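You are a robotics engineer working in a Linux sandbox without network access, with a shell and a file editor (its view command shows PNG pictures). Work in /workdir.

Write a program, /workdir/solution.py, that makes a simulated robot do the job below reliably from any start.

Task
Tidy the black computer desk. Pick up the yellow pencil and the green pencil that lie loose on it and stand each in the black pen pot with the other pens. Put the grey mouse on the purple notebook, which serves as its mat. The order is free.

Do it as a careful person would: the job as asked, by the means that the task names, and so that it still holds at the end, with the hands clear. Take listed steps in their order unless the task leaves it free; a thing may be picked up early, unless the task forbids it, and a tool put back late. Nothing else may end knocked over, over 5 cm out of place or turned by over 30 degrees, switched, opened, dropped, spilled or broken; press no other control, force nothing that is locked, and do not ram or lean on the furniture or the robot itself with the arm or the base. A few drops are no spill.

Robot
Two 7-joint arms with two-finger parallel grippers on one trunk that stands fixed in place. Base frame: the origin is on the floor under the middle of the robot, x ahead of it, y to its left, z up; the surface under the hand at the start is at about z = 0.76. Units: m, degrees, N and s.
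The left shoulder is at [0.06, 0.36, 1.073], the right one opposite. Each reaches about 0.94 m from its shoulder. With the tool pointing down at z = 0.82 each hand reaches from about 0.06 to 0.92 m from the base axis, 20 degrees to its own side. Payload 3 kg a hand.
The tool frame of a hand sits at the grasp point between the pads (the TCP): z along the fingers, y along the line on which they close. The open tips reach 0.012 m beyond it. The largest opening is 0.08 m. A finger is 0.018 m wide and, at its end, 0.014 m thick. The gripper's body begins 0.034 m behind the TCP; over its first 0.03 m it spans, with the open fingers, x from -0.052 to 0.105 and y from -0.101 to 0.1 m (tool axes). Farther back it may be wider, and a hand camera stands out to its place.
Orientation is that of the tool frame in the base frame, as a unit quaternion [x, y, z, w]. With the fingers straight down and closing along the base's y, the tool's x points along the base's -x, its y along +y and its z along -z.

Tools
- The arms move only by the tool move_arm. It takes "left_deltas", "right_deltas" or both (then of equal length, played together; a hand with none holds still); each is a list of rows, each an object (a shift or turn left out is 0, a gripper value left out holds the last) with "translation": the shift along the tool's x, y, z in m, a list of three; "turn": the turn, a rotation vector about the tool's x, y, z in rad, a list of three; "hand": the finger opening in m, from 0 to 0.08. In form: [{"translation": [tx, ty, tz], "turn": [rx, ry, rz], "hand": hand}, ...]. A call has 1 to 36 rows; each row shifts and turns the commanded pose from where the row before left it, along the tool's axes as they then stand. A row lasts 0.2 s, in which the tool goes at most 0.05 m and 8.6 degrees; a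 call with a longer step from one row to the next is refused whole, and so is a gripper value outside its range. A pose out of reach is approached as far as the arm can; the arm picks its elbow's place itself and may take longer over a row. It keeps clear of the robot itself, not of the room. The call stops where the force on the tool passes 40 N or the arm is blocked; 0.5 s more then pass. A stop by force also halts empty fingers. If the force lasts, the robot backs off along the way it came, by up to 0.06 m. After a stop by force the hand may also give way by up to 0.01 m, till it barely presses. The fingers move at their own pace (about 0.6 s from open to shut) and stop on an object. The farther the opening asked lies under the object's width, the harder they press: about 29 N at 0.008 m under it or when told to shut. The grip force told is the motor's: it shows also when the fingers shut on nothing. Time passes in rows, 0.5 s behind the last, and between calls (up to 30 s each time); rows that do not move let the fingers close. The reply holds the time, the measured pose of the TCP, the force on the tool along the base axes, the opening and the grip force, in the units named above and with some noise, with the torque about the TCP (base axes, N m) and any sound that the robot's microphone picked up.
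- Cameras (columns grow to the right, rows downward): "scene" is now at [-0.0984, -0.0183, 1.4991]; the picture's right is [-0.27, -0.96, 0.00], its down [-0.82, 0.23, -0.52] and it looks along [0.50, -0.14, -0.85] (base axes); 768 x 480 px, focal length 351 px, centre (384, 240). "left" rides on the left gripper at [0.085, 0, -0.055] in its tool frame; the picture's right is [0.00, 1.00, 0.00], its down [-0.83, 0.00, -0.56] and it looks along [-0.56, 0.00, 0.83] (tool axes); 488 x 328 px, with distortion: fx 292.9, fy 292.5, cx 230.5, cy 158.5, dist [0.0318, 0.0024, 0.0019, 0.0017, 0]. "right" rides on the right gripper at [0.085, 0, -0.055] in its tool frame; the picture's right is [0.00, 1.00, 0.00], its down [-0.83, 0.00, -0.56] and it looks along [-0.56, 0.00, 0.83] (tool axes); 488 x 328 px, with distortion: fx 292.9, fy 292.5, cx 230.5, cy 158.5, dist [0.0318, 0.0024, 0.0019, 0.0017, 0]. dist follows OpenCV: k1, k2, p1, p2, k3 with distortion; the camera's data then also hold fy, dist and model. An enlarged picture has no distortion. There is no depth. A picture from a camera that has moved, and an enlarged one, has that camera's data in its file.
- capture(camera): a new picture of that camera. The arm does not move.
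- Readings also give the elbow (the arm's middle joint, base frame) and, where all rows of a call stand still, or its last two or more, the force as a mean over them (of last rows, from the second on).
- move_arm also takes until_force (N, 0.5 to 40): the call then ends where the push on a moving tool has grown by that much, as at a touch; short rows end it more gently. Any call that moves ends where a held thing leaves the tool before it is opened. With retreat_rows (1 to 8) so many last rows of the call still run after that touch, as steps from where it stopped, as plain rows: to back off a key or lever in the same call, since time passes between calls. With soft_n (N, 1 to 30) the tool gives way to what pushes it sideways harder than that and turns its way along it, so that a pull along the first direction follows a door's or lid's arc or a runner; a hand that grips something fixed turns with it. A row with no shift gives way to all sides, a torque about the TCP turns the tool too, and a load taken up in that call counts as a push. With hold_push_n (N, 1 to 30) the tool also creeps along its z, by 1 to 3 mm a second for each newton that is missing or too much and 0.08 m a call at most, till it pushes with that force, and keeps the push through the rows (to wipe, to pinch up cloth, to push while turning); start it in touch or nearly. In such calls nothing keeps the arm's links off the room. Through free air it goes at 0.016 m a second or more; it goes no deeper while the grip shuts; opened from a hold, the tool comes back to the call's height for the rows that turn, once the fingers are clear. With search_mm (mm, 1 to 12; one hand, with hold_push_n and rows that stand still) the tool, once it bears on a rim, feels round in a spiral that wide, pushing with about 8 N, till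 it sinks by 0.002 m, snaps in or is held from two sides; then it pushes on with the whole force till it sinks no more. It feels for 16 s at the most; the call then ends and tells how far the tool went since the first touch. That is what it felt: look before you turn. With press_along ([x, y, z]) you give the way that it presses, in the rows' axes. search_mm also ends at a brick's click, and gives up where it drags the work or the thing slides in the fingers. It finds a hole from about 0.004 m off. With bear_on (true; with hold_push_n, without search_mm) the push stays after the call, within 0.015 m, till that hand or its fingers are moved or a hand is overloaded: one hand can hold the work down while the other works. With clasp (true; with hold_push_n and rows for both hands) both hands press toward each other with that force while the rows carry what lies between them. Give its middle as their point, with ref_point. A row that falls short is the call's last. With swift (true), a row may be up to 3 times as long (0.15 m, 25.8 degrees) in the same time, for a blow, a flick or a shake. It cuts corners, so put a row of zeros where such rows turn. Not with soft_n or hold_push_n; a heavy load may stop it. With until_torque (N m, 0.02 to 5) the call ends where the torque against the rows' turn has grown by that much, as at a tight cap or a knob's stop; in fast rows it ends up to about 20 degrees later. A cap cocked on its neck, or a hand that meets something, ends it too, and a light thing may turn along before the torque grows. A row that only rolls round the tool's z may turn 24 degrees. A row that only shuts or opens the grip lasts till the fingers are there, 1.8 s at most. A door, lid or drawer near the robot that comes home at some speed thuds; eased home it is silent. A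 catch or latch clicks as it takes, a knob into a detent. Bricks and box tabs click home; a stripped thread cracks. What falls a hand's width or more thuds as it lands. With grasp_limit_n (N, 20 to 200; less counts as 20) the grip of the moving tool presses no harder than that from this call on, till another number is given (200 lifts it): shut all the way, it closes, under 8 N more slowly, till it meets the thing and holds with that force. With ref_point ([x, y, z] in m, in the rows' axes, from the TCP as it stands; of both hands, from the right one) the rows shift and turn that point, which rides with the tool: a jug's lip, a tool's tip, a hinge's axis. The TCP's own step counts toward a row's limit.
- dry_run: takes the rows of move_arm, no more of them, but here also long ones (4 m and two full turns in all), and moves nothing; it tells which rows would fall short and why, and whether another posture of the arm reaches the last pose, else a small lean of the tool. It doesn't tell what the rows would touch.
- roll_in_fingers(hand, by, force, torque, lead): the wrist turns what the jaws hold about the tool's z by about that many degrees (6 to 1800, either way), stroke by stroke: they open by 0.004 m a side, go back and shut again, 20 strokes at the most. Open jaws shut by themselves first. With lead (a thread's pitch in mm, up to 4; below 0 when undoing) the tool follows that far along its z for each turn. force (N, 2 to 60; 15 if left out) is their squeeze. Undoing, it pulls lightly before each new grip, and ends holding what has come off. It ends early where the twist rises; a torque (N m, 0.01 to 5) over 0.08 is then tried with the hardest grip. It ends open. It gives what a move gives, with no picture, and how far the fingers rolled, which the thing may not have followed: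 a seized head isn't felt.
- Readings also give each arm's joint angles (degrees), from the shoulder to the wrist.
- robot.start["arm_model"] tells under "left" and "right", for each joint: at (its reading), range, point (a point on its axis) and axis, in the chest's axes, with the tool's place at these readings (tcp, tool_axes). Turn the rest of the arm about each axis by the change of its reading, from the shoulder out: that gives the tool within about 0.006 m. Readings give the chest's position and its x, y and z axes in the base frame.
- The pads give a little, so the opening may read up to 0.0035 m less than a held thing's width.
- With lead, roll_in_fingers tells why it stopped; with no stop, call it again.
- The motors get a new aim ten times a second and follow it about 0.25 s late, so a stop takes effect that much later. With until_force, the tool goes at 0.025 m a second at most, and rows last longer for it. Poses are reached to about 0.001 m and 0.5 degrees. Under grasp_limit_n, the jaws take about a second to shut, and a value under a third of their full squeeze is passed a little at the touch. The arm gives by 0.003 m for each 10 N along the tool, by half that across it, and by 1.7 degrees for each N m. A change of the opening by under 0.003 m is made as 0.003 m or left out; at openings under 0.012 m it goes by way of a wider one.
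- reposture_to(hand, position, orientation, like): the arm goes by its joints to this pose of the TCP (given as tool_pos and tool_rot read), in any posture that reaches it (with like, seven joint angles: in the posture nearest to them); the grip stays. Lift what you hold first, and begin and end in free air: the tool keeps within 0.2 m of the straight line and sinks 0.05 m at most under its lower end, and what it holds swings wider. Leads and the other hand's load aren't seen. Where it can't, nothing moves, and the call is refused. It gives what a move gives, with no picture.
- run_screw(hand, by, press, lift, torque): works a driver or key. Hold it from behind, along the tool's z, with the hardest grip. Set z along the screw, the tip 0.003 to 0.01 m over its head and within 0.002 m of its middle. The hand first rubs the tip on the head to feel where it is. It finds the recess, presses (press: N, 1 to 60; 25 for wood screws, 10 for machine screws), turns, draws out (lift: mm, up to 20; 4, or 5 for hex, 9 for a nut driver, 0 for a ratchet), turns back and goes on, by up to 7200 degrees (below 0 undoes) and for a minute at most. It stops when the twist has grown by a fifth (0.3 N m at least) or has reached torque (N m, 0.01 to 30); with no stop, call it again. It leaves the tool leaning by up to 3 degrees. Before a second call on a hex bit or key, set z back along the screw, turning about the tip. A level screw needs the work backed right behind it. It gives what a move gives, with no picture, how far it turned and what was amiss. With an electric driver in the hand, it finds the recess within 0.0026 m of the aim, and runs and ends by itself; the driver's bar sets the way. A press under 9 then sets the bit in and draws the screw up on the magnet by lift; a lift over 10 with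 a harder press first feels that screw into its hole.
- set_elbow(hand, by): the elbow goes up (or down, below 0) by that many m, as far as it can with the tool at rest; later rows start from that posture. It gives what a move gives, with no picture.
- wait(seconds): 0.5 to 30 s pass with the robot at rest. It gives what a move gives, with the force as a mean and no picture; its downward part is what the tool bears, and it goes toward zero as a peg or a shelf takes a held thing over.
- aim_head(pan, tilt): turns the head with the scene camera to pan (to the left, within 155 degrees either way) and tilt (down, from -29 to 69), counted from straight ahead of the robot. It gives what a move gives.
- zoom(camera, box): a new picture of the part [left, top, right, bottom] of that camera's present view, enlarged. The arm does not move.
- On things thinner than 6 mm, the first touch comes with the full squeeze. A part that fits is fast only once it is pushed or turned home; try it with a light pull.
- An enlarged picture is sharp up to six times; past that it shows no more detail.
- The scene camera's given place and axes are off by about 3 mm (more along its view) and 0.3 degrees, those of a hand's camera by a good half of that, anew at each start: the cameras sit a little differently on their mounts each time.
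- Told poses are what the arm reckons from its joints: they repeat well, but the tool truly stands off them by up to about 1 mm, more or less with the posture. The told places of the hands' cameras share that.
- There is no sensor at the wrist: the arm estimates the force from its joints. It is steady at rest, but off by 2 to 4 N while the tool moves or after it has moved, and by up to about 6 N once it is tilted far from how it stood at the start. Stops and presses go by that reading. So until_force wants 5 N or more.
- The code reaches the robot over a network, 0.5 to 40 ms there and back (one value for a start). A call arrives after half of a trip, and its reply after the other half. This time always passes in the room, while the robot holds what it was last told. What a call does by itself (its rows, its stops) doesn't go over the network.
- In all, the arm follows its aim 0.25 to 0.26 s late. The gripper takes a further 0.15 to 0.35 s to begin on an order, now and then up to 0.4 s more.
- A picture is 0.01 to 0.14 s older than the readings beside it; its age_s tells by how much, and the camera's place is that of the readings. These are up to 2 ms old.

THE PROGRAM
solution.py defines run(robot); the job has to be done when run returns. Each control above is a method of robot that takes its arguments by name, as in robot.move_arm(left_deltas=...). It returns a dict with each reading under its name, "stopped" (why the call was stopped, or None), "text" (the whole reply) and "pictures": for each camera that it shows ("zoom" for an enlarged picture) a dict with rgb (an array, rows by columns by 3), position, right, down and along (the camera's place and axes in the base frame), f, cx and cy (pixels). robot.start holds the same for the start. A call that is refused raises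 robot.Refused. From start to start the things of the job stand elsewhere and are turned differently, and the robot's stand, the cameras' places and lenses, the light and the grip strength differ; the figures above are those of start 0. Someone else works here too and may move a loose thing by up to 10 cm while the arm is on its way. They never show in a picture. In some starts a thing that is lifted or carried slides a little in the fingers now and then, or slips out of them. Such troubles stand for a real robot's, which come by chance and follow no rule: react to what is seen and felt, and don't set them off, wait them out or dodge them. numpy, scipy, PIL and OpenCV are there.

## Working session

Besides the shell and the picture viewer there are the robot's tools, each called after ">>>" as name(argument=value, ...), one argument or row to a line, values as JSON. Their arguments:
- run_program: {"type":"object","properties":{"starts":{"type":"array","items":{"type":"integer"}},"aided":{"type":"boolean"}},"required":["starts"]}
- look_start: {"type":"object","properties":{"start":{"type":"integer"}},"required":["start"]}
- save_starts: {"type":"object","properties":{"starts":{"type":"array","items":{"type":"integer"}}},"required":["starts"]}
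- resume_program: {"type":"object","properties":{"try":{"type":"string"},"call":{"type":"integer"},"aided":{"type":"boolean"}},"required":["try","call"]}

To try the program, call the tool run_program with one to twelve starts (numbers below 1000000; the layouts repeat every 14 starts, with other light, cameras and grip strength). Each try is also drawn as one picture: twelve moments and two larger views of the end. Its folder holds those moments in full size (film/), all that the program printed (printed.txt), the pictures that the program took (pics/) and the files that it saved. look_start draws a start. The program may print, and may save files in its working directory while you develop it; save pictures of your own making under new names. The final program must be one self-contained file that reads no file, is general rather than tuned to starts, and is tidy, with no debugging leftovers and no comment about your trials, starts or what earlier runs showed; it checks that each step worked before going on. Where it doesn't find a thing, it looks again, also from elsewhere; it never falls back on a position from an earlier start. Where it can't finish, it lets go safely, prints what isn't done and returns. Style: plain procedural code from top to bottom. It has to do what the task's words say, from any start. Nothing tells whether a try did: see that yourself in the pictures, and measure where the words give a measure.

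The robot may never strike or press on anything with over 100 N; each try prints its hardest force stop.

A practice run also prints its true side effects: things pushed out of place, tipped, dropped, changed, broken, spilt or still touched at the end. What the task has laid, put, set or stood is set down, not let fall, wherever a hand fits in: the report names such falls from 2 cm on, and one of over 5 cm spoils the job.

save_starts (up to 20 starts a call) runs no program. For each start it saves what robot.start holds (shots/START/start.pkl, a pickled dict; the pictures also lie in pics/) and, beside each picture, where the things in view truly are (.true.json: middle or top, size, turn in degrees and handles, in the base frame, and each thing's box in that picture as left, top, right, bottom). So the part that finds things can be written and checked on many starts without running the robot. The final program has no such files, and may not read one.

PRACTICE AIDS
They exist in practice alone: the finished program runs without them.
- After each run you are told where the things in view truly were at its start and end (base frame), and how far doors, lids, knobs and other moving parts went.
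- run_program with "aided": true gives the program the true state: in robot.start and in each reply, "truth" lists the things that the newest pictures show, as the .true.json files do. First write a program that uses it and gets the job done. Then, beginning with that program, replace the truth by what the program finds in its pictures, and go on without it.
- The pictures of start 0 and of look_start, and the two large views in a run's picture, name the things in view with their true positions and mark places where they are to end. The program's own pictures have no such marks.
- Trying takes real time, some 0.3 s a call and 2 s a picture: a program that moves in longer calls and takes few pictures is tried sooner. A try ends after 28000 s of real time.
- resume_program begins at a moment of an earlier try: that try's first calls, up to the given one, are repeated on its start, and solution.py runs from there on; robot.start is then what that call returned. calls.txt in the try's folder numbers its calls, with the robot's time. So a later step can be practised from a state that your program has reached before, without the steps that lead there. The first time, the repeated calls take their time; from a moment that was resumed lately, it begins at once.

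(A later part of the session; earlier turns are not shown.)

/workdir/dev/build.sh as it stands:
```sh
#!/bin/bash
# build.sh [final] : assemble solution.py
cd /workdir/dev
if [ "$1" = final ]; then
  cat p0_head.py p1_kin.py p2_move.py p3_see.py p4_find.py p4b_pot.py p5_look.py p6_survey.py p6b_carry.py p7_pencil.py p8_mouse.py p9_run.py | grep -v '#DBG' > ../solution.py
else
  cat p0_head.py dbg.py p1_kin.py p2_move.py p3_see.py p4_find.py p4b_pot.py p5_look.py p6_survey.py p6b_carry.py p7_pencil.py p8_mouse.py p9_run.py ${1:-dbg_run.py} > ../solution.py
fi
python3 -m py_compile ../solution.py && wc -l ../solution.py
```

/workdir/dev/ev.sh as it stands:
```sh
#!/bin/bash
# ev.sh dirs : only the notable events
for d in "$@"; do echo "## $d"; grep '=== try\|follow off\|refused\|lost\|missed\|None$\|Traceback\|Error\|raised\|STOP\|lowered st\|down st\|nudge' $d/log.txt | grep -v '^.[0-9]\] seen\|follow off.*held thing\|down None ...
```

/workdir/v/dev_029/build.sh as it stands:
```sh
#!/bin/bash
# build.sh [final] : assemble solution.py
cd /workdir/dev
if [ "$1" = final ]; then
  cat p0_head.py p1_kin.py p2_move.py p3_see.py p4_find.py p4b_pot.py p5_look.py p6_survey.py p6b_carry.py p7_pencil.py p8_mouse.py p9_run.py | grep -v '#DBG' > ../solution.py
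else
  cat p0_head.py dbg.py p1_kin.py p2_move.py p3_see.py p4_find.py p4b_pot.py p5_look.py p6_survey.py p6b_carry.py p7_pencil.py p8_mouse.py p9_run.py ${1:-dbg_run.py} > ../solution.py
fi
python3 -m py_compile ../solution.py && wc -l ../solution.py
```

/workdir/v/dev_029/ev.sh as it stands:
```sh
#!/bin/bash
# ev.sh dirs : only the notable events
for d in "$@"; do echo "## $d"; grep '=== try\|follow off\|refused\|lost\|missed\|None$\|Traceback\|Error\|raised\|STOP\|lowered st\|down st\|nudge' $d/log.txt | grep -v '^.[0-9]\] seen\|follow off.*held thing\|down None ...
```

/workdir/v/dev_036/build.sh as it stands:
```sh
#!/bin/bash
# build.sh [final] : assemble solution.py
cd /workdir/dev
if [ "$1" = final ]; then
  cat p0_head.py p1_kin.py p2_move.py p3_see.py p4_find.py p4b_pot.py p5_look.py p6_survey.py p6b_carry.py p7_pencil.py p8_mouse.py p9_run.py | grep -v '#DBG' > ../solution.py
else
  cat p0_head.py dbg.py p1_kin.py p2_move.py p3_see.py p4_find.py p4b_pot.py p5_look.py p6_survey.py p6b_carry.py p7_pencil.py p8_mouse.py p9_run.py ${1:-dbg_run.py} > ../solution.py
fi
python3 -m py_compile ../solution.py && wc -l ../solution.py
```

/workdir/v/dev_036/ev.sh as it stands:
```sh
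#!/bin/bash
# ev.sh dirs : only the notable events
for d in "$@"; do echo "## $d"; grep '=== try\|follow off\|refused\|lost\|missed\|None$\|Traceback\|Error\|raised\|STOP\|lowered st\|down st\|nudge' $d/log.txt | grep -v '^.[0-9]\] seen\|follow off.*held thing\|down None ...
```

```bash
cd /workdir; dev/build.sh final; cmp solution.py v/final_051.py && echo same; W=100 dev/ev.sh runs/052_*; python3 - <<'E'
def rd(p):
    L=[l.split() for l in open(p)]
    t=[float(l[1]) for l in L]
    return [(l[0],l[3],round(b-a,1),b) for l,a,b in zip(L,[0]+t[:-1],t)]
a=rd('runs/051_start159/calls.txt'); b=rd('runs/052_start159/calls.txt')
for x,y in zip(a,b):
    if x[1]!=y[1] or abs(x[2]-y[2])>0.35: print(x,y)
E
```

```text
1970 ../solution.py
same
## runs/052_start150
 [10] seen green None
[16] === try yellow
[119] === try green [163] seen green None [195] STOP call l held thing left the tool; the commanded pose is now the measured one [array([0.619
[211] === try green [227] raised [0 0]
[305] === try mouse x2 [455] STOP call l held thing left the tool; the commanded pose is now the measured one [array([0.641
[457] === try mouse
## runs/052_start159
 [16] seen mouse None
[24] === try yellow
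[131] === try green
[227] === try mouse
('15', 'capture', 0.0, 18.9) ('15', 'reposture_to', 0.8, 19.4)
('16', 'reposture_to', 3.0, 21.9) ('16', 'reposture_to', 0.9, 20.3)
('18', 'reposture_to', 0.9, 23.7) ('18', 'capture', 0.0, 21.3)
('19', 'reposture_to', 0.9, 24.6) ('19', 'reposture_to', 3.1, 24.4)
('20', 'reposture_to', 0.8, 25.4) ('20', 'capture', 0.0, 24.4)
('21', 'reposture_to', 0.9, 26.3) ('21', 'reposture_to', 2.7, 27.1)
('22', 'reposture_to', 0.9, 27.2) ('22', 'reposture_to', 2.9, 30.0)
('23', 'capture', 0.1, 27.3) ('23', 'reposture_to', 1.7, 31.7)
('24', 'reposture_to', 2.3, 29.6) ('24', 'zoom', 0.0, 31.7)
('25', 'capture', 0.0, 29.6) ('25', 'reposture_to', 2.2, 33.9)
('26', 'reposture_to', 2.5, 32.1) ('26', 'zoom', 0.0, 33.9)
('27', 'reposture_to', 2.8, 34.9) ('27', 'reposture_to', 2.1, 36.0)
('30', 'reposture_to', 2.1, 38.8) ('30', 'reposture_to', 1.6, 39.2)
('31', 'zoom', 0.0, 38.8) ('31', 'reposture_to', 1.2, 40.4)
('32', 'reposture_to', 2.0, 40.8) ('32', 'reposture_to', 1.0, 41.4)
('33', 'reposture_to', 1.6, 42.4) ('33', 'reposture_to', 1.1, 42.5)
('34', 'zoom', 0.0, 42.4) ('34', 'reposture_to', 1.0, 43.5)
('35', 'reposture_to', 1.7, 44.1) ('35', 'zoom', 0.0, 43.5)
('36', 'reposture_to', 1.0, 45.1) ('36', 'move_arm', 2.9, 46.4)
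('37', 'reposture_to', 1.1, 46.2) ('37', 'reposture_to', 1.6, 48.0)
('40', 'zoom', 0.0, 48.3) ('40', 'reposture_to', 1.1, 51.2)
('41', 'move_arm', 2.8, 51.1) ('41', 'capture', 0.0, 51.2)
('42', 'reposture_to', 1.6, 52.7) ('42', 'reposture_to', 2.2, 53.4)
('44', 'reposture_to', 1.8, 55.5) ('44', 'reposture_to', 1.1, 55.5)
('45', 'reposture_to', 1.9, 57.4) ('45', 'reposture_to', 1.1, 56.6)
('46', 'capture', 0.0, 57.4) ('46', 'move_arm', 1.7, 58.3)
('47', 'reposture_to', 2.7, 60.1) ('47', 'capture', 0.0, 58.3)
('48', 'reposture_to', 2.0, 62.1) ('48', 'move_arm', 0.8, 59.1)
('49', 'move_arm', 1.5, 63.6) ('49', 'move_arm', 5.7, 64.8)
('50', 'capture', 0.0, 63.6) ('50', 'move_arm', 1.5, 66.3)
('51', 'move_arm', 0.8, 64.4) ('51', 'move_arm', 1.6, 67.9)
('52', 'move_arm', 5.6, 70.0) ('52', 'reposture_to', 9.3, 77.2)
('53', 'move_arm', 1.5, 71.5) ('53', 'reposture_to', 0.9, 78.1)
('54', 'move_arm', 1.6, 73.1) ('54', 'reposture_to', 0.9, 79.0)
('55', 'reposture_to', 9.5, 82.6) ('55', 'reposture_to', 0.9, 79.9)
('67', 'reposture_to', 1.3, 95.2) ('67', 'reposture_to', 0.9, 90.1)
('68', 'reposture_to', 1.5, 96.7) ('68', 'reposture_to', 1.0, 91.1)
('69', 'reposture_to', 1.7, 98.4) ('69', 'reposture_to', 0.9, 92.0)
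('70', 'reposture_to', 1.4, 99.8) ('70', 'zoom', 0.0, 92.0)
('71', 'reposture_to', 0.9, 100.7) ('71', 'zoom', 0.1, 92.1)
('72', 'reposture_to', 1.8, 102.5) ('72', 'zoom', 0.6, 92.7)
('73', 'zoom', 0.0, 102.5) ('73', 'move_arm', 7.8, 100.5)
('74', 'zoom', 0.0, 102.5) ('74', 'move_arm', 4.9, 105.4)
('75', 'zoom', 0.5, 103.0) ('75', 'zoom', 0.0, 105.4)
('76', 'move_arm', 7.8, 110.8) ('76', 'move_arm', 1.9, 107.3)
('77', 'move_arm', 5.0, 115.8) ('77', 'move_arm', 2.1, 109.4)
('78', 'zoom', 0.0, 115.8) ('78', 'reposture_to', 1.8, 111.2)
('79', 'move_arm', 1.8, 117.6) ('79', 'reposture_to', 1.2, 112.4)
('80', 'move_arm', 2.1, 119.7) ('80', 'reposture_to', 1.1, 113.5)
('81', 'reposture_to', 1.7, 121.4) ('81', 'reposture_to', 1.0, 114.5)
('83', 'reposture_to', 1.8, 124.3) ('83', 'reposture_to', 1.2, 116.8)
('86', 'reposture_to', 1.1, 127.5) ('86', 'zoom', 0.0, 119.0)
('90', 'zoom', 0.0, 131.7) ('90', 'reposture_to', 1.6, 124.8)
('91', 'reposture_to', 2.0, 133.7) ('91', 'zoom', 0.0, 124.8)
('93', 'zoom', 0.0, 135.3) ('93', 'reposture_to', 1.1, 127.6)
('94', 'reposture_to', 1.6, 136.9) ('94', 'reposture_to', 1.0, 128.6)
('97', 'reposture_to', 1.2, 140.2) ('97', 'zoom', 0.0, 130.8)
('98', 'reposture_to', 1.0, 141.2) ('98', 'reposture_to', 2.7, 133.5)
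('99', 'zoom', 0.0, 141.2) ('99', 'reposture_to', 1.3, 134.8)
('100', 'reposture_to', 2.6, 143.8) ('100', 'reposture_to', 1.0, 135.8)
('104', 'reposture_to', 1.1, 148.0) ('104', 'move_arm', 1.8, 141.0)
('105', 'reposture_to', 1.1, 149.1) ('105', 'reposture_to', 2.6, 143.6)
('106', 'move_arm', 1.7, 150.8) ('106', 'reposture_to', 1.6, 145.2)
('107', 'reposture_to', 2.0, 152.8) ('107', 'capture', 0.0, 145.2)
('109', 'capture', 0.0, 155.2) ('109', 'reposture_to', 2.4, 150.0)
('110', 'reposture_to', 3.1, 158.3) ('110', 'move_arm', 1.8, 151.8)
('111', 'reposture_to', 1.6, 159.9) ('111', 'capture', 0.0, 151.8)
('112', 'move_arm', 1.7, 161.6) ('112', 'move_arm', 0.8, 152.6)
('113', 'capture', 0.0, 161.6) ('113', 'move_arm', 5.7, 158.3)
('114', 'move_arm', 0.8, 162.4) ('114', 'move_arm', 1.5, 159.8)
('115', 'move_arm', 5.7, 168.1) ('115', 'move_arm', 1.5, 161.3)
('116', 'move_arm', 1.5, 169.6) ('116', 'reposture_to', 11.0, 172.3)
('117', 'move_arm', 1.6, 171.2) ('117', 'reposture_to', 0.8, 173.1)
('118', 'reposture_to', 8.8, 180.0) ('118', 'reposture_to', 0.8, 173.9)
('136', 'reposture_to', 0.9, 196.5) ('136', 'zoom', 0.0, 188.8)
('137', 'reposture_to', 1.2, 197.7) ('137', 'zoom', 0.0, 188.8)
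('138', 'zoom', 0.0, 197.7) ('138', 'reposture_to', 2.0, 190.8)
('139', 'zoom', 0.0, 197.7) ('139', 'reposture_to', 0.7, 191.5)
('140', 'zoom', 0.5, 198.2) ('140', 'zoom', 0.0, 191.5)
('141', 'move_arm', 7.7, 205.9) ('141', 'zoom', 0.1, 191.6)
('142', 'move_arm', 4.0, 209.9) ('142', 'zoom', 0.4, 192.0)
('143', 'move_arm', 1.8, 211.7) ('143', 'move_arm', 7.8, 199.8)
('144', 'zoom', 0.0, 211.7) ('144', 'move_arm', 1.4, 201.2)
('146', 'move_arm', 2.1, 215.6) ('146', 'zoom', 0.0, 202.8)
('147', 'reposture_to', 1.9, 217.5) ('147', 'move_arm', 1.8, 204.6)
('148', 'reposture_to', 1.3, 218.8) ('148', 'move_arm', 1.9, 206.5)
('149', 'reposture_to', 1.1, 219.9) ('149', 'reposture_to', 1.7, 208.2)
('154', 'reposture_to', 1.2, 225.4) ('154', 'reposture_to', 1.9, 214.4)
('157', 'reposture_to', 2.2, 228.8) ('157', 'reposture_to', 3.0, 218.5)
('162', 'reposture_to', 1.8, 234.2) ('162', 'reposture_to', 2.5, 224.6)
('163', 'reposture_to', 1.0, 235.2) ('163', 'reposture_to', 2.0, 226.6)
('164', 'reposture_to', 1.0, 236.2) ('164', 'zoom', 0.1, 226.7)
('165', 'reposture_to', 1.1, 237.3) ('165', 'reposture_to', 2.6, 229.3)
('166', 'reposture_to', 1.1, 238.4) ('166', 'reposture_to', 1.5, 230.8)
('167', 'zoom', 0.0, 238.4) ('167', 'reposture_to', 9.3, 240.1)
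('168', 'reposture_to', 2.6, 241.0) ('168', 'reposture_to', 1.2, 241.3)
('171', 'reposture_to', 1.1, 244.5) ('171', 'reposture_to', 1.8, 245.9)
('172', 'reposture_to', 1.1, 245.6) ('172', 'reposture_to', 1.8, 247.7)
('174', 'reposture_to', 10.3, 257.1) ('174', 'capture', 0.0, 248.9)
('175', 'reposture_to', 1.0, 258.1) ('175', 'move_arm', 2.0, 250.9)
('176', 'reposture_to', 1.0, 259.1) ('176', 'reposture_to', 1.7, 252.6)
('178', 'reposture_to', 1.0, 261.1) ('178', 'reposture_to', 1.7, 255.5)
('181', 'capture', 0.0, 263.4) ('181', 'reposture_to', 2.1, 260.2)
('182', 'move_arm', 2.0, 265.4) ('182', 'reposture_to', 1.5, 261.7)
('183', 'reposture_to', 1.7, 267.1) ('183', 'capture', 0.0, 261.7)
('184', 'reposture_to', 0.9, 268.0) ('184', 'reposture_to', 2.4, 264.1)
('185', 'reposture_to', 1.8, 269.8) ('185', 'move_arm', 1.3, 265.4)
('186', 'reposture_to', 1.7, 271.5) ('186', 'capture', 0.0, 265.4)
('187', 'reposture_to', 1.1, 272.6) ('187', 'move_arm', 1.4, 266.8)
('189', 'reposture_to', 1.0, 274.9) ('189', 'capture', 0.0, 268.0)
('190', 'capture', 0.0, 274.9) ('190', 'reposture_to', 1.8, 269.8)
('191', 'reposture_to', 2.7, 277.6) ('191', 'move_arm', 1.3, 271.1)
('192', 'move_arm', 1.3, 278.9) ('192', 'capture', 0.0, 271.1)
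('193', 'capture', 0.0, 278.9) ('193', 'move_arm', 3.0, 274.1)
('194', 'move_arm', 3.1, 282.0) ('194', 'move_arm', 1.5, 275.6)
('195', 'move_arm', 2.1, 284.1) ('195', 'move_arm', 1.5, 277.1)
('196', 'move_arm', 1.5, 285.6) ('196', 'reposture_to', 9.3, 286.4)
('197', 'reposture_to', 9.0, 294.6) ('197', 'reposture_to', 1.0, 287.4)
('207', 'reposture_to', 0.8, 303.4) ('207', 'reposture_to', 1.7, 298.1)
('215', 'reposture_to', 0.9, 310.6) ('215', 'reposture_to', 1.9, 306.8)
('216', 'reposture_to', 0.9, 311.5) ('216', 'capture', 0.0, 306.8)
('217', 'capture', 0.0, 311.5) ('217', 'zoom', 0.0, 306.8)
('218', 'zoom', 0.1, 311.6) ('218', 'move_arm', 1.3, 308.1)
('219', 'move_arm', 1.2, 312.8) ('219', 'move_arm', 5.3, 313.4)
('220', 'move_arm', 5.3, 318.1) ('220', 'move_arm', 1.5, 314.9)
('222', 'move_arm', 2.0, 321.6) ('222', 'reposture_to', 2.1, 318.3)
('223', 'reposture_to', 1.4, 323.0) ('223', 'capture', 0.0, 318.3)
('224', 'capture', 0.0, 323.0) ('224', 'reposture_to', 3.8, 322.1)
('225', 'reposture_to', 2.8, 325.8) ('225', 'reposture_to', 1.8, 323.9)
('228', 'reposture_to', 1.0, 328.9) ('228', 'reposture_to', 1.8, 327.9)
```

```bash
cd /workdir; cat > solution.py <<'E'
def run(robot):
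    s = robot.start
    print({k: s.get(k) for k in ("time", "stopped", "right_force", "right_width", "right_tool_pos")})
    print(s["text"][:600])
E
```

```text
(no output)
```

>>> resume_program(
  try="051_start159",
  call=142,
)

```text
start 159: the program ran to its end; ended at 210 s after 0 calls; force stops 1, the hardest at 40 N; side effects: pot of pens pencil5 is still touched; picture: runs/053_start159/film.png
truly, at the start (base frame, m): pencil middle [0.344, -0.479, 0.764], turned 55.0 degrees; pen pot middle [0.462, -0.684, 0.809], turned 135.0 degrees; pencil middle [0.68, -0.416, 0.764], turned -29.0 degrees; notebook middle [0.698, -0.689, 0.766], turned 34.0 degrees; pen middle [0.468, -0.656, 0.835], turned -105.0 degrees; pen middle [0.443, -0.663, 0.835], turned -43.0 degrees; pen middle [0.454, -0.711, 0.835], turned 71.0 degrees; marker pen middle [0.472, -0.697, 0.831], turned -118.0 degrees; keyboard middle [0.412, -0.549, 0.773], turned -135.0 degrees
truly, at the end (base frame, m): pencil middle [0.434, -0.672, 0.848], turned 123.0 degrees; pen pot middle [0.462, -0.684, 0.809], turned 135.0 degrees; pencil middle [0.447, -0.699, 0.847], turned 63.0 degrees; computer mouse middle [0.173, -0.74, 0.779], turned 2.0 degrees; notebook middle [0.698, -0.689, 0.766], turned 34.0 degrees; pen middle [0.454, -0.711, 0.835], turned 71.0 degrees; pen middle [0.443, -0.663, 0.835], turned -43.0 degrees; marker pen middle [0.472, -0.697, 0.831], turned -118.0 degrees; pen middle [0.468, -0.656, 0.834], turned -105.0 degrees; keyboard middle [0.412, -0.549, 0.773], turned -135.0 degrees
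{'time': 209.9, 'stopped': "stopped in row 17 (right hand): the force on the tool changed by as much as was asked; the commanded pose now lies on the row's line, as far along as the tool got", 'right_force': [-0.5, 0.7, 0.8], 'right_width': 0.0067, 'right_tool_pos': [0.4268, -0.7176, 0.9189]}
time: 209.9
left_tool_pos: [0.2487, 0.0891, 1.263]
left_tool_rot: [0.463, 0.887, 0.0, 0.0]
left_force: [0.0, 0.8, 2.2]
left_wrist_torque: [-0.06, 0.14, -0.19]
left_width: 0.0799
left_grip_force: 0.0
left_joint angles: [68.8, -40.2, -8.8, 126.7, -5.7, 93.1, 6.6]
left_elbow: [0.02, 0.4971, 1.3669]
right_tool_pos: [0.4268, -0.7176, 0.9189]
right_tool_rot: [0.177, 0.717, 0.035, 0.673]
right_force: [-0.5, 0.7, 0.8]
right_wrist_torque: [-0.21, 0.08, 0.07]
right_width: 0.0067
right_grip_force: 20.8
right_joint angles: [-39.9, 13.4, -19.1, 149.7, 130.2, 76.3, -146.9]
right_elbow: [0.1567, -0.476, 1.36
```

>>> resume_program(
  try="051_start159",
  call=195,
)

```text
start 159: the program ran to its end; ended at 284 s after 0 calls; force stops 0; side effects: mouse is still touched; picture: runs/054_start159/film.png
truly, at the start (base frame, m): pencil middle [0.344, -0.479, 0.764], turned 55.0 degrees; pen pot middle [0.462, -0.684, 0.809], turned 135.0 degrees; pencil middle [0.68, -0.416, 0.764], turned -29.0 degrees; notebook middle [0.698, -0.689, 0.766], turned 34.0 degrees; pen middle [0.468, -0.656, 0.835], turned -105.0 degrees; pen middle [0.443, -0.663, 0.835], turned -43.0 degrees; pen middle [0.454, -0.711, 0.835], turned 71.0 degrees; marker pen middle [0.472, -0.697, 0.831], turned -118.0 degrees; keyboard middle [0.412, -0.549, 0.773], turned -135.0 degrees
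truly, at the end (base frame, m): pencil middle [0.434, -0.672, 0.848], turned 123.0 degrees; pen pot middle [0.462, -0.684, 0.809], turned 135.0 degrees; pencil middle [0.45, -0.694, 0.835], turned 47.0 degrees; computer mouse middle [0.173, -0.74, 0.779], turned 2.0 degrees; notebook middle [0.698, -0.689, 0.766], turned 34.0 degrees; pen middle [0.454, -0.711, 0.835], turned 71.0 degrees; pen middle [0.443, -0.663, 0.835], turned -43.0 degrees; marker pen middle [0.472, -0.697, 0.831], turned -118.0 degrees; pen middle [0.469, -0.655, 0.835], turned -106.0 degrees; keyboard middle [0.412, -0.549, 0.773], turned -135.0 degrees; bobbin middle [0.035, -1.169, 0.821], turned 112.0 degrees
{'time': 284.1, 'stopped': None, 'right_force': [-0.1, 0.1, -3.0], 'right_width': 0.0625, 'right_tool_pos': [0.1734, -0.7653, 0.7778]}
time: 284.1
left_tool_pos: [0.2487, 0.0891, 1.263]
left_tool_rot: [0.463, 0.887, 0.0, 0.0]
left_force: [0.4, 0.0, 2.5]
left_mean force: [0.38, 0.03, 2.5]
left_wrist_torque: [-0.05, 0.22, -0.08]
left_width: 0.0799
left_grip_force: 0.1
left_joint angles: [68.5, -40.2, -8.6, 126.7, -5.6, 93.1, 6.5]
left_elbow: [0.02, 0.4959, 1.3669]
right_tool_pos: [0.1734, -0.7653, 0.7778]
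right_tool_rot: [0.679, 0.686, 0.186, -0.184]
right_force: [-0.1, 0.1, -3.0]
right_mean force: [-0.04, -0.32, -3.16]
right_wrist_torque: [0.15, -0.05, 0.18]
right_width: 0.0625
right_grip_force: 21.1
right_joint angles: [-71.6
```

>>> resume_program(
  try="051_start159",
  call=141,
)

```text
start 159: the program ran to its end; ended at 206 s after 0 calls; force stops 1, the hardest at 40 N; side effects: pot of pens pencil5 is still touched; picture: runs/055_start159/film.png
truly, at the start (base frame, m): pencil middle [0.344, -0.479, 0.764], turned 55.0 degrees; pen pot middle [0.462, -0.684, 0.809], turned 135.0 degrees; pencil middle [0.68, -0.416, 0.764], turned -29.0 degrees; notebook middle [0.698, -0.689, 0.766], turned 34.0 degrees; pen middle [0.468, -0.656, 0.835], turned -105.0 degrees; pen middle [0.443, -0.663, 0.835], turned -43.0 degrees; pen middle [0.454, -0.711, 0.835], turned 71.0 degrees; marker pen middle [0.472, -0.697, 0.831], turned -118.0 degrees; keyboard middle [0.412, -0.549, 0.773], turned -135.0 degrees
truly, at the end (base frame, m): pencil middle [0.434, -0.672, 0.848], turned 123.0 degrees; pen pot middle [0.462, -0.684, 0.809], turned 135.0 degrees; pencil middle [0.445, -0.703, 0.86], turned 62.0 degrees; computer mouse middle [0.173, -0.74, 0.779], turned 2.0 degrees; notebook middle [0.698, -0.689, 0.766], turned 34.0 degrees; pen middle [0.454, -0.711, 0.835], turned 71.0 degrees; pen middle [0.443, -0.663, 0.835], turned -43.0 degrees; marker pen middle [0.472, -0.697, 0.831], turned -118.0 degrees; pen middle [0.468, -0.656, 0.834], turned -105.0 degrees; keyboard middle [0.412, -0.549, 0.773], turned -135.0 degrees
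{'time': 205.9, 'stopped': None, 'right_force': [0.0, 0.0, -0.1], 'right_width': 0.0067, 'right_tool_pos': [0.4245, -0.721, 0.9322]}
time: 205.9
left_tool_pos: [0.2486, 0.0892, 1.263]
left_tool_rot: [0.463, 0.887, 0.0, 0.0]
left_force: [-0.7, -0.6, 1.6]
left_wrist_torque: [0.04, 0.11, -0.16]
left_width: 0.0799
left_grip_force: 0.0
left_joint angles: [68.8, -40.2, -8.8, 126.7, -5.7, 93.1, 6.6]
left_elbow: [0.02, 0.4971, 1.3669]
right_tool_pos: [0.4245, -0.721, 0.9322]
right_tool_rot: [0.177, 0.717, 0.035, 0.673]
right_force: [0.0, 0.0, -0.1]
right_wrist_torque: [-0.17, 0.08, 0.07]
right_width: 0.0067
right_grip_force: 20.8
right_joint angles: [-40.1, 11.1, -19.4, 149.9, 129.1, 74.7, -145.7]
right_elbow: [0.1467, -0.469, 1.36
```

```bash
cd /workdir; wc -l solution.py; cp v/final_051.py solution.py; cmp solution.py runs/051_start159/solution.py && echo "restored: identical to the file tried in run 051"; grep -n "until_force" solution.py
```

```text
4 solution.py
restored: identical to the file tried in run 051
585:        stopped = glide(robot, side, [(place, rotation)], 0.001, until_force=force)
1483:    glide(robot, side, [(place + (floor_at(foot) + 0.018) * UP, rotation)], 0.005, until_force=9)
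1727:            glide(robot, side, [(seat + 0.018 * up, rotation)], 0.005, until_force=8)
1823:            glide(robot, side, [(place, rotation)], 0.005, until_force=8)
1861:    if not glide(robot, side, [(before, rotation)], 0.005, until_force=8):
1862:        glide(robot, side, [(place, rotation)], 0.005, until_force=8)
1866:            shift(robot, side, end - place, 0.005, until_force=12)
```

```bash
cd /workdir; cmp solution.py v/final_051.py && echo final-in-place; awk 'NR>=44 && NR<=142 {printf "%s:%s(%.1f) ", $1, substr($4,1,4), $2-p} {p=$2}' runs/051_start159/calls.txt; echo; cat > solution.py <<'E'
def run(robot):
    s = robot.start
    print({k: s.get(k) for k in ("time", "stopped", "right_force", "right_width", "right_tool_pos")})
E
```

```text
final-in-place
44:repo(1.8) 45:repo(1.9) 46:capt(0.0) 47:repo(2.7) 48:repo(2.0) 49:move(1.5) 50:capt(0.0) 51:move(0.8) 52:move(5.6) 53:move(1.5) 54:move(1.6) 55:repo(9.5) 56:repo(1.1) 57:repo(1.1) 58:repo(1.0) 59:repo(1.0) 60:repo(1.0) 61:repo(1.0) 62:repo(0.9) 63:repo(1.0) 64:repo(1.0) 65:repo(1.0) 66:repo(1.2) 67:repo(1.3) 68:repo(1.5) 69:repo(1.7) 70:repo(1.4) 71:repo(0.9) 72:repo(1.8) 73:zoom(0.0) 74:zoom(0.0) 75:zoom(0.5) 76:move(7.8) 77:move(5.0) 78:zoom(0.0) 79:move(1.8) 80:move(2.1) 81:repo(1.7) 82:repo(1.1) 83:repo(1.8) 84:repo(1.1) 85:repo(1.0) 86:repo(1.1) 87:repo(1.9) 88:zoom(0.0) 89:repo(2.3) 90:zoom(0.0) 91:repo(2.0) 92:repo(1.6) 93:zoom(0.0) 94:repo(1.6) 95:repo(1.1) 96:repo(1.0) 97:repo(1.2) 98:repo(1.0) 99:zoom(0.0) 100:repo(2.6) 101:repo(1.0) 102:repo(1.1) 103:repo(1.0) 104:repo(1.1) 105:repo(1.1) 106:move(1.7) 107:repo(2.0) 108:repo(2.4) 109:capt(0.0) 110:repo(3.1) 111:repo(1.6) 112:move(1.7) 113:capt(0.0) 114:move(0.8) 115:move(5.7) 116:move(1.5) 117:move(1.6) 118:repo(8.8) 119:repo(0.9) 120:repo(0.9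) 121:repo(0.8) 122:repo(0.9) 123:repo(0.9) 124:repo(0.9) 125:repo(1.0) 126:repo(1.1) 127:repo(0.9) 128:repo(1.0) 129:repo(1.0) 130:repo(0.9) 131:repo(1.0) 132:repo(0.8) 133:repo(0.9) 134:repo(0.9) 135:repo(0.8) 136:repo(0.9) 137:repo(1.2) 138:zoom(0.0) 139:zoom(0.0) 140:zoom(0.5) 141:move(7.7) 142:move(4.0) 
```

>>> resume_program(
  try="051_start159",
  call=51,
)

```text
start 159: the program ran to its end; ended at 64 s after 0 calls; force stops 0; side effects: none; picture: runs/056_start159/film.png
truly, at the start (base frame, m): pencil middle [0.344, -0.479, 0.764], turned 55.0 degrees; pen pot middle [0.462, -0.684, 0.809], turned 135.0 degrees; pencil middle [0.68, -0.416, 0.764], turned -29.0 degrees; notebook middle [0.698, -0.689, 0.766], turned 34.0 degrees; pen middle [0.468, -0.656, 0.835], turned -105.0 degrees; pen middle [0.443, -0.663, 0.835], turned -43.0 degrees; pen middle [0.454, -0.711, 0.835], turned 71.0 degrees; marker pen middle [0.472, -0.697, 0.831], turned -118.0 degrees; keyboard middle [0.412, -0.549, 0.773], turned -135.0 degrees
truly, at the end (base frame, m): pencil middle [0.344, -0.479, 0.764], turned 55.0 degrees; pen pot middle [0.462, -0.684, 0.809], turned 135.0 degrees; pencil middle [0.68, -0.416, 0.764], turned -29.0 degrees; notebook middle [0.698, -0.689, 0.766], turned 34.0 degrees; keyboard middle [0.412, -0.549, 0.773], turned -135.0 degrees
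{'time': 64.4, 'stopped': None, 'right_force': [-0.4, -1.0, 0.6], 'right_width': 0.0178, 'right_tool_pos': [0.3848, -0.4215, 0.7983]}
```

>>> resume_program(
  try="051_start159",
  call=75,
)

```text
start 159: the program ran to its end; ended at 103 s after 0 calls; force stops 1, the hardest at 40 N; side effects: pot of pens pencil2 is still touched; picture: runs/057_start159/film.png
truly, at the start (base frame, m): pencil middle [0.344, -0.479, 0.764], turned 55.0 degrees; pen pot middle [0.462, -0.684, 0.809], turned 135.0 degrees; pencil middle [0.68, -0.416, 0.764], turned -29.0 degrees; notebook middle [0.698, -0.689, 0.766], turned 34.0 degrees; pen middle [0.468, -0.656, 0.835], turned -105.0 degrees; pen middle [0.443, -0.663, 0.835], turned -43.0 degrees; pen middle [0.454, -0.711, 0.835], turned 71.0 degrees; marker pen middle [0.472, -0.697, 0.831], turned -118.0 degrees; keyboard middle [0.412, -0.549, 0.773], turned -135.0 degrees
truly, at the end (base frame, m): pencil middle [0.425, -0.673, 1.037], turned 132.0 degrees; pen pot middle [0.462, -0.684, 0.809], turned 135.0 degrees; pencil middle [0.68, -0.416, 0.764], turned -29.0 degrees; computer mouse middle [0.173, -0.74, 0.779], turned 2.0 degrees; notebook middle [0.698, -0.689, 0.766], turned 34.0 degrees; pen middle [0.443, -0.663, 0.835], turned -43.0 degrees; pen middle [0.454, -0.711, 0.835], turned 71.0 degrees; pen middle [0.468, -0.656, 0.835], turned -105.0 degrees; marker pen middle [0.472, -0.697, 0.831], turned -118.0 degrees; keyboard middle [0.412, -0.549, 0.773], turned -135.0 degrees
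{'time': 103.0, 'stopped': None, 'right_force': [-1.0, 0.4, -2.6], 'right_width': 0.0063, 'right_tool_pos': [0.413, -0.6754, 1.1089]}
```

>>> resume_program(
  try="051_start159",
  call=114,
)

```text
start 159: the program ran to its end; ended at 162 s after 0 calls; force stops 0; side effects: none; picture: runs/058_start159/film.png
truly, at the start (base frame, m): pencil middle [0.344, -0.479, 0.764], turned 55.0 degrees; pen pot middle [0.462, -0.684, 0.809], turned 135.0 degrees; pencil middle [0.68, -0.416, 0.764], turned -29.0 degrees; notebook middle [0.698, -0.689, 0.766], turned 34.0 degrees; pen middle [0.468, -0.656, 0.835], turned -105.0 degrees; pen middle [0.443, -0.663, 0.835], turned -43.0 degrees; pen middle [0.454, -0.711, 0.835], turned 71.0 degrees; marker pen middle [0.472, -0.697, 0.831], turned -118.0 degrees; keyboard middle [0.412, -0.549, 0.773], turned -135.0 degrees
truly, at the end (base frame, m): pen pot middle [0.462, -0.684, 0.809], turned 135.0 degrees; pencil middle [0.68, -0.416, 0.764], turned -29.0 degrees; computer mouse middle [0.173, -0.74, 0.779], turned 2.0 degrees; notebook middle [0.698, -0.689, 0.766], turned 34.0 degrees; keyboard middle [0.412, -0.549, 0.773], turned -135.0 degrees; pen middle [0.468, -0.656, 0.834], turned -105.0 degrees; pen middle [0.443, -0.663, 0.835], turned -43.0 degrees; marker pen middle [0.472, -0.697, 0.831], turned -118.0 degrees; pen middle [0.454, -0.711, 0.835], turned 71.0 degrees
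{'time': 162.4, 'stopped': None, 'right_force': [0.1, -0.8, -1.4], 'right_width': 0.0185, 'right_tool_pos': [0.6131, -0.3807, 0.798]}
```

```bash
cd /workdir; cp v/final_051.py solution.py; cmp solution.py runs/051_start159/solution.py && echo restored
```

```text
restored
```

```bash
cd /workdir; sed -n 570,600p v/final_051.py; grep -n "def take_pencil\|def pick_pencil\|def grasp\|def touch" v/final_051.py; cat > solution.py <<'E'
def run(robot):
    s = robot.start
    print({k: s.get(k) for k in ("time", "stopped", "right_force", "right_width", "right_tool_pos", "right_tool_rot")})
E
```

```text
    return go_to(robot, side, (places[:, None], rotations[:, None], np.arange(4.0))) is not None


def rest_both(robot):
    for side in SIDES:
        rest(robot, side)


def make_room(robot, side):
    return rest(robot, SIDES[side == "left"])


def touch_down(robot, side, place, rotation):
    """Go slowly to a pose, ending at a light touch. Returns by how much the tool fell short."""
    for force in (6, 9):
        stopped = glide(robot, side, [(place, rotation)], 0.001, until_force=force)
        if not stopped or norm(tool(side)[0] - place) < 0.006:
            break
    return norm(tool(side)[0] - place)


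def stack(places, rotations, costs, offsets):
    """Chains that come to each pose by way of these offsets from it."""
    places = np.stack([places + offset for offset in offsets] + [places], 1)
    return places, np.repeat(rotations[:, None], places.shape[1], 1), costs


# ---------------------------------------------------------------- pictures

def camera_axes(picture):
    return np.array([picture["right"], picture["down"], picture["along"]], float)
582:def touch_down(robot, side, place, rotation):
1599:def grasped(side, name, near, place, rotation):
1627:def pick_pencil(robot, side, name):
```

>>> resume_program(
  try="051_start159",
  call=52,
)

```text
start 159: the program ran to its end; ended at 70 s after 0 calls; force stops 1, the hardest at 40 N; side effects: none; picture: runs/059_start159/film.png
truly, at the start (base frame, m): pencil middle [0.344, -0.479, 0.764], turned 55.0 degrees; pen pot middle [0.462, -0.684, 0.809], turned 135.0 degrees; pencil middle [0.68, -0.416, 0.764], turned -29.0 degrees; notebook middle [0.698, -0.689, 0.766], turned 34.0 degrees; pen middle [0.468, -0.656, 0.835], turned -105.0 degrees; pen middle [0.443, -0.663, 0.835], turned -43.0 degrees; pen middle [0.454, -0.711, 0.835], turned 71.0 degrees; marker pen middle [0.472, -0.697, 0.831], turned -118.0 degrees; keyboard middle [0.412, -0.549, 0.773], turned -135.0 degrees
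truly, at the end (base frame, m): pencil middle [0.344, -0.479, 0.764], turned 55.0 degrees; pen pot middle [0.462, -0.684, 0.809], turned 135.0 degrees; pencil middle [0.68, -0.416, 0.764], turned -29.0 degrees; computer mouse middle [0.173, -0.74, 0.779], turned 2.0 degrees; notebook middle [0.698, -0.689, 0.766], turned 34.0 degrees; keyboard middle [0.412, -0.549, 0.773], turned -135.0 degrees
{'time': 70.0, 'stopped': 'stopped in row 26 (right hand): the force on the tool passed its limit at 40 N (the readings are from after the stop); the commanded pose is now the measured one', 'right_force': [0.2, -0.1, 0.0], 'right_width': 0.0178, 'right_tool_pos': [0.385, -0.4211, 0.7735], 'right_tool_rot': [-0.453, 0.887, -0.04, -0.08]}
```

>>> resume_program(
  try="051_start159",
  call=53,
)

```text
start 159: the program ran to its end; ended at 72 s after 0 calls; force stops 1, the hardest at 40 N; side effects: pot of pens pencil2 is still touched; picture: runs/060_start159/film.png
truly, at the start (base frame, m): pencil middle [0.344, -0.479, 0.764], turned 55.0 degrees; pen pot middle [0.462, -0.684, 0.809], turned 135.0 degrees; pencil middle [0.68, -0.416, 0.764], turned -29.0 degrees; notebook middle [0.698, -0.689, 0.766], turned 34.0 degrees; pen middle [0.468, -0.656, 0.835], turned -105.0 degrees; pen middle [0.443, -0.663, 0.835], turned -43.0 degrees; pen middle [0.454, -0.711, 0.835], turned 71.0 degrees; marker pen middle [0.472, -0.697, 0.831], turned -118.0 degrees; keyboard middle [0.412, -0.549, 0.773], turned -135.0 degrees
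truly, at the end (base frame, m): pencil middle [0.343, -0.479, 0.764], turned 54.0 degrees; pen pot middle [0.462, -0.684, 0.809], turned 135.0 degrees; pencil middle [0.68, -0.416, 0.764], turned -29.0 degrees; computer mouse middle [0.173, -0.74, 0.779], turned 2.0 degrees; notebook middle [0.698, -0.689, 0.766], turned 34.0 degrees; keyboard middle [0.412, -0.549, 0.773], turned -135.0 degrees
{'time': 71.5, 'stopped': None, 'right_force': [0.1, -0.2, -0.1], 'right_width': 0.0063, 'right_tool_pos': [0.385, -0.4209, 0.7734], 'right_tool_rot': [-0.453, 0.887, -0.04, -0.08]}
```

>>> resume_program(
  try="051_start159",
  call=54,
)

```text
start 159: the program ran to its end; ended at 73 s after 0 calls; force stops 1, the hardest at 40 N; side effects: pot of pens pencil2 is still touched; picture: runs/061_start159/film.png
truly, at the start (base frame, m): pencil middle [0.344, -0.479, 0.764], turned 55.0 degrees; pen pot middle [0.462, -0.684, 0.809], turned 135.0 degrees; pencil middle [0.68, -0.416, 0.764], turned -29.0 degrees; notebook middle [0.698, -0.689, 0.766], turned 34.0 degrees; pen middle [0.468, -0.656, 0.835], turned -105.0 degrees; pen middle [0.443, -0.663, 0.835], turned -43.0 degrees; pen middle [0.454, -0.711, 0.835], turned 71.0 degrees; marker pen middle [0.472, -0.697, 0.831], turned -118.0 degrees; keyboard middle [0.412, -0.549, 0.773], turned -135.0 degrees
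truly, at the end (base frame, m): pencil middle [0.343, -0.479, 0.783], turned 54.0 degrees; pen pot middle [0.462, -0.684, 0.809], turned 135.0 degrees; pencil middle [0.68, -0.416, 0.764], turned -29.0 degrees; computer mouse middle [0.173, -0.74, 0.779], turned 2.0 degrees; notebook middle [0.698, -0.689, 0.766], turned 34.0 degrees; keyboard middle [0.412, -0.549, 0.773], turned -135.0 degrees
{'time': 73.1, 'stopped': None, 'right_force': [1.0, -1.1, -0.4], 'right_width': 0.0063, 'right_tool_pos': [0.3851, -0.4214, 0.7932], 'right_tool_rot': [-0.453, 0.887, -0.04, -0.08]}
```

```bash
cd /workdir; cp v/final_051.py solution.py; cmp solution.py runs/051_start159/solution.py && echo restored
```

```text
restored
```

```bash
cd /workdir; for d in runs/051_*; do cmp solution.py $d/solution.py || echo DIFF $d; done; python3 -m py_compile solution.py && echo compiles; grep -n "^import\|^from" solution.py; echo "-- leftovers:"; grep -n -i "open(\|pickle\|truth\|#DBG\|imwrite\|imread\|layout\|trial\|todo" solution.py; echo "-- prints:"; grep -n "print(" solution.py; echo "-- wait:"; grep -n -B12 -A6 "robot.wait" solution.py | head -70; tail -45 solution.py
```

```text
compiles
2:import cv2
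3:import numpy as np
4:from scipy import ndimage, optimize
5:from scipy.spatial.transform import Rotation
-- leftovers:
-- prints:
1958:        print("Nothing is done: the desk was not found.")
1970:    print("Not done: " + "; ".join(left) + "." if left else "All done.")
-- wait:
507-
508-
509-def follow(robot, side, path, load=None):
510-    """Go through these postures. False where the arm refuses, is stopped, loses its load or ends up otherwise."""
511-    for q in path:
512-        place, rotation = forward(side, q[None])[:2]
513-        try:
514-            reply = call(robot.reposture_to, hand=side, position=place[0].tolist(), like=q.tolist(),
515-                         orientation=Rotation.from_matrix(rotation[0]).as_quat().tolist())
516-        except robot.Refused:
517-            return False
518-        if reply["stopped"]:
519:            call(robot.wait, seconds=1.5)
520-        elbows = forward(side, np.array([q, joints(side)]))[2][:, 3]
521-        if reply["stopped"] or norm(elbows[0] - elbows[1]) > 0.06 or np.abs(joints(side) - q)[3:].max() > 25:
522-            return False
523-        if load and not holds(side, load):
524-            return False
525-    return True
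        draw_out(robot)
        return
    side, onward, relay, finisher = mouse_plan(4 + tries)
    if onward.min() < relay and not locate(robot, side, "notebook"):
        return
    load = pick_mouse(robot, side, onward)
    if not load:
        return
    if least_cost(side, on_notebook(load), ("mouse", "notebook")) < relay + 2 and put_on_notebook(robot, load):
        picture = locate(robot, side, "mouse")
        if picture and (notice(picture, "notebook") or locate(robot, side, "notebook")):
            world["mouse"] = (find_mouse(picture) or world["mouse"]) | {"checked": True}
    elif holds(side, load):
        lay_aside(robot, load, finisher, "notebook")
    else:
        note_left(load)


def on_mat():
    """Whether the mouse has been seen lying flat and wholly on the notebook."""
    if not world.get("mouse", {}).get("checked") or world["mouse"].get("askew"):
        return False
    mouse, notebook = world["mouse"], world["notebook"]
    return margins(np.r_[into(notebook, mouse["at"])[:2], mouse["yaw"] - notebook["yaw"]]) > 0.002


# ---------------------------------------------------------------- the job

def run(robot):
    now.update({key: value for key, value in robot.start.items() if key != "pictures"})
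    learn_arms(robot.start)
    if not survey(robot):
        print("Nothing is done: the desk was not found.")
        return
    for lap in range(3):
        for name in sorted(2 * PENCILS, reverse=True):
            if not in_pot(name):
                tidy_pencil(robot, name)
        for tries in range(3 * lap, 3 * lap + 3):
            if not on_mat():
                tidy_mouse(robot, tries)
    rest_both(robot)
    left = [f"the {name} is not in the pot" for name in PENCILS if not in_pot(name)]
    left += [] if on_mat() else ["the mouse does not lie flat on the notebook"]
    print("Not done: " + "; ".join(left) + "." if left else "All done.")
```

```bash
cd /workdir; python3 - <<'E'
from PIL import Image, ImageDraw
S=[148,149,151,152,154,155,156,157,158]
W=Image.new('RGB',(3*640,3*400))
for i,s in enumerate(S):
    im=Image.open(f'runs/051_start{s}/film.png').convert('RGB').crop((0,600,640,1000))
    ImageDraw.Draw(im).text((5,5),str(s),fill=(255,255,0)); W.paste(im,(i%3*640,i//3*400))
W.save('ends_051.png')
E
```

```text
(no output)
```

View /workdir/ends_051.png

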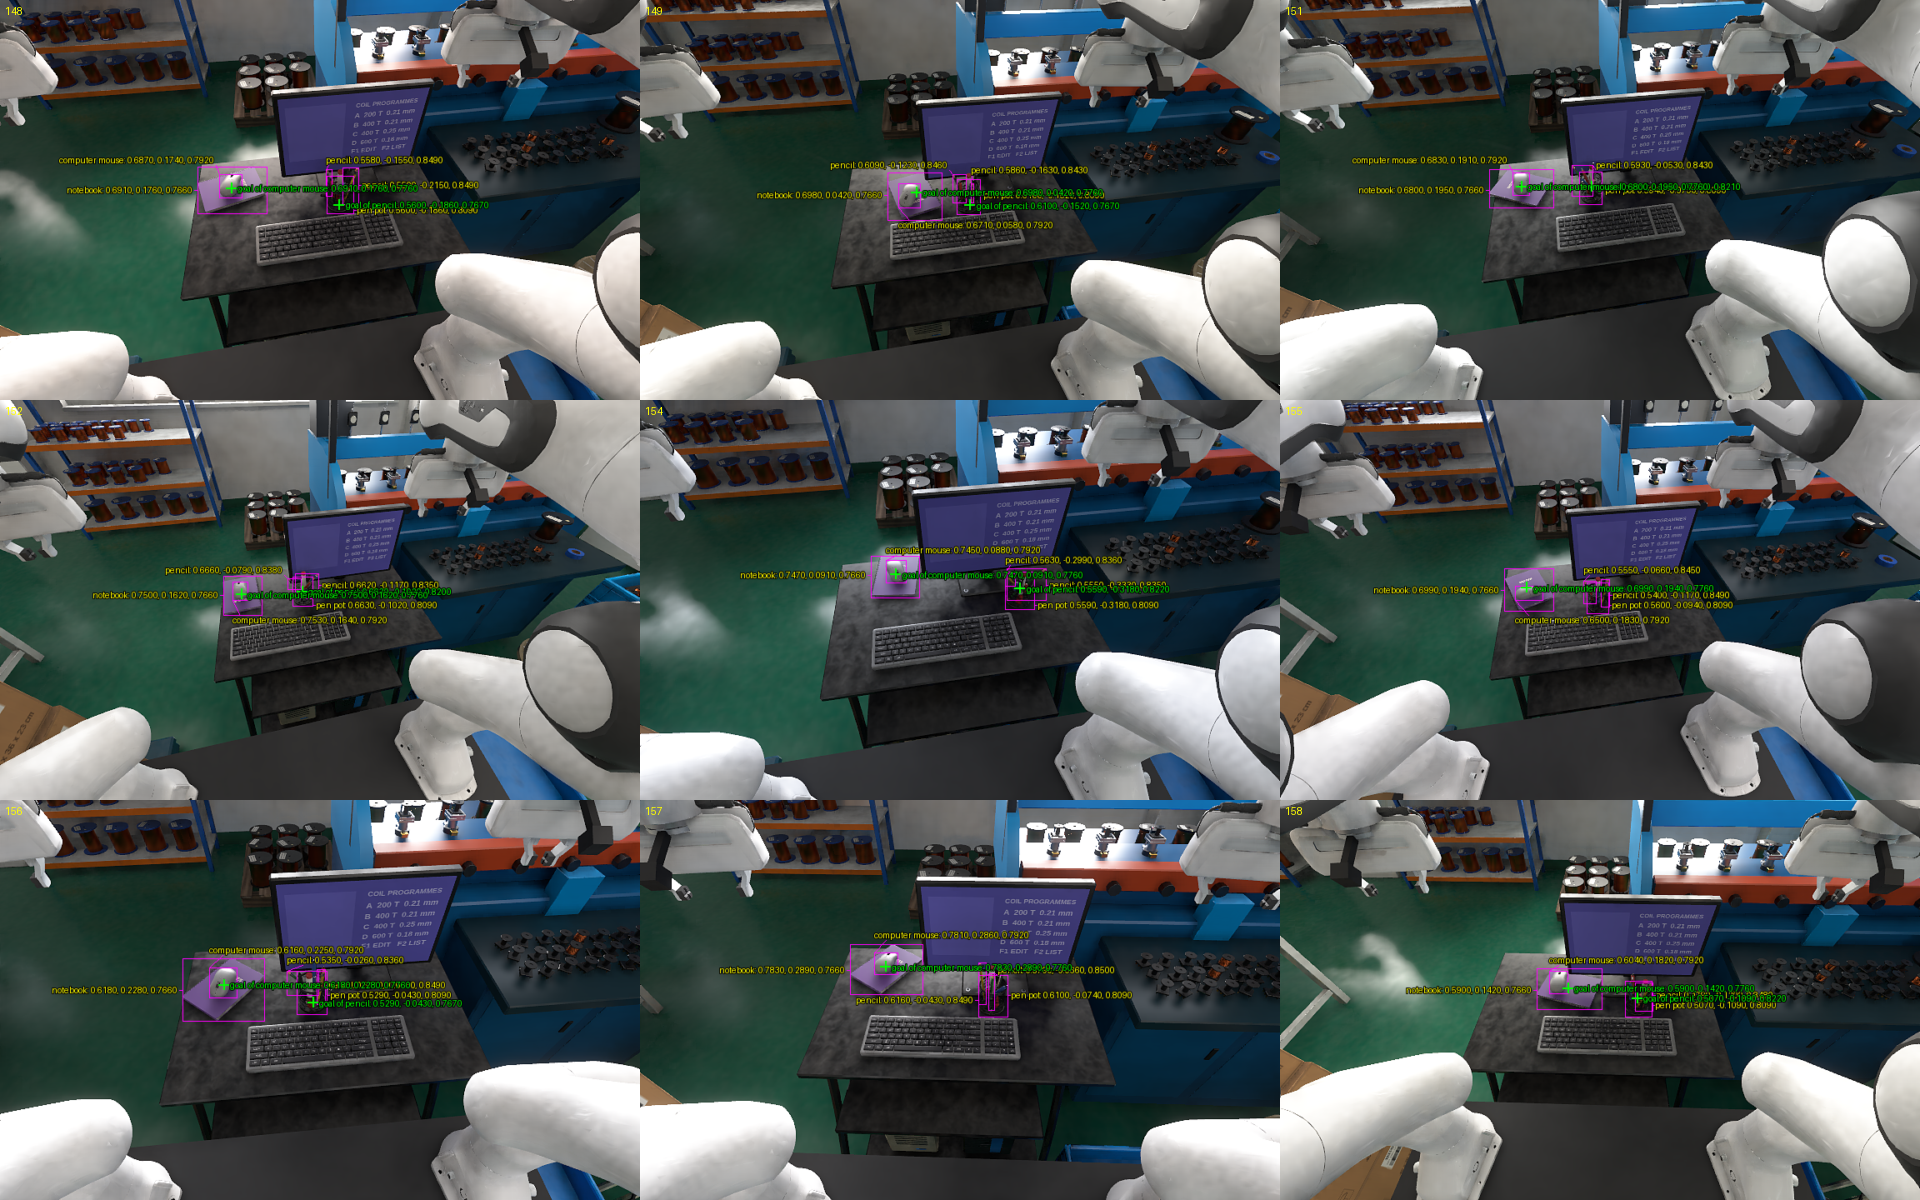

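```bash
cd /workdir; cat > solution.py <<'E'
def run(robot):
    print({k: robot.start.get(k) for k in ("time", "stopped", "left_width", "left_tool_pos")})
E
```

```text
(no output)
```

>>> resume_program(
  try="051_start150",
  call=266,
)

```text
start 150: the program ran to its end; ended at 404 s after 0 calls; force stops 0; side effects: none; picture: runs/062_start150/film.png
truly, at the start (base frame, m): pencil middle [0.375, -0.2, 0.764], turned -90.0 degrees; pen pot middle [0.609, -0.28, 0.809], turned -16.0 degrees; pencil middle [0.538, 0.197, 0.764], turned 23.0 degrees; computer mouse middle [0.634, -0.479, 0.779], turned 116.0 degrees; notebook middle [0.812, 0.098, 0.766], turned 90.0 degrees; pen middle [0.617, -0.307, 0.835], turned 104.0 degrees; pen middle [0.603, -0.253, 0.835], turned -80.0 degrees; pen middle [0.636, -0.288, 0.835], turned 166.0 degrees; marker pen middle [0.594, -0.273, 0.831], turned 91.0 degrees; keyboard middle [0.48, -0.15, 0.773], turned -90.0 degrees
truly, at the end (base frame, m): pencil middle [0.597, -0.289, 0.835], turned 30.0 degrees; pen pot middle [0.609, -0.28, 0.809], turned -16.0 degrees; pencil middle [0.6, -0.311, 0.849], turned 101.0 degrees; computer mouse middle [0.675, 0.123, 0.779], turned -178.0 degrees; notebook middle [0.812, 0.098, 0.766], turned 90.0 degrees; keyboard middle [0.48, -0.15, 0.773], turned -90.0 degrees; pen middle [0.603, -0.252, 0.835], turned -80.0 degrees; marker pen middle [0.594, -0.273, 0.831], turned 91.0 degrees; pen middle [0.637, -0.288, 0.835], turned 172.0 degrees; pen middle [0.617, -0.307, 0.834], turned 104.0 degrees
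{'time': 403.7, 'stopped': 'stopped (left hand): the held thing left the tool; the commanded pose is now the measured one', 'left_width': 0.0, 'left_tool_pos': [0.6738, 0.1322, 0.8135]}
```

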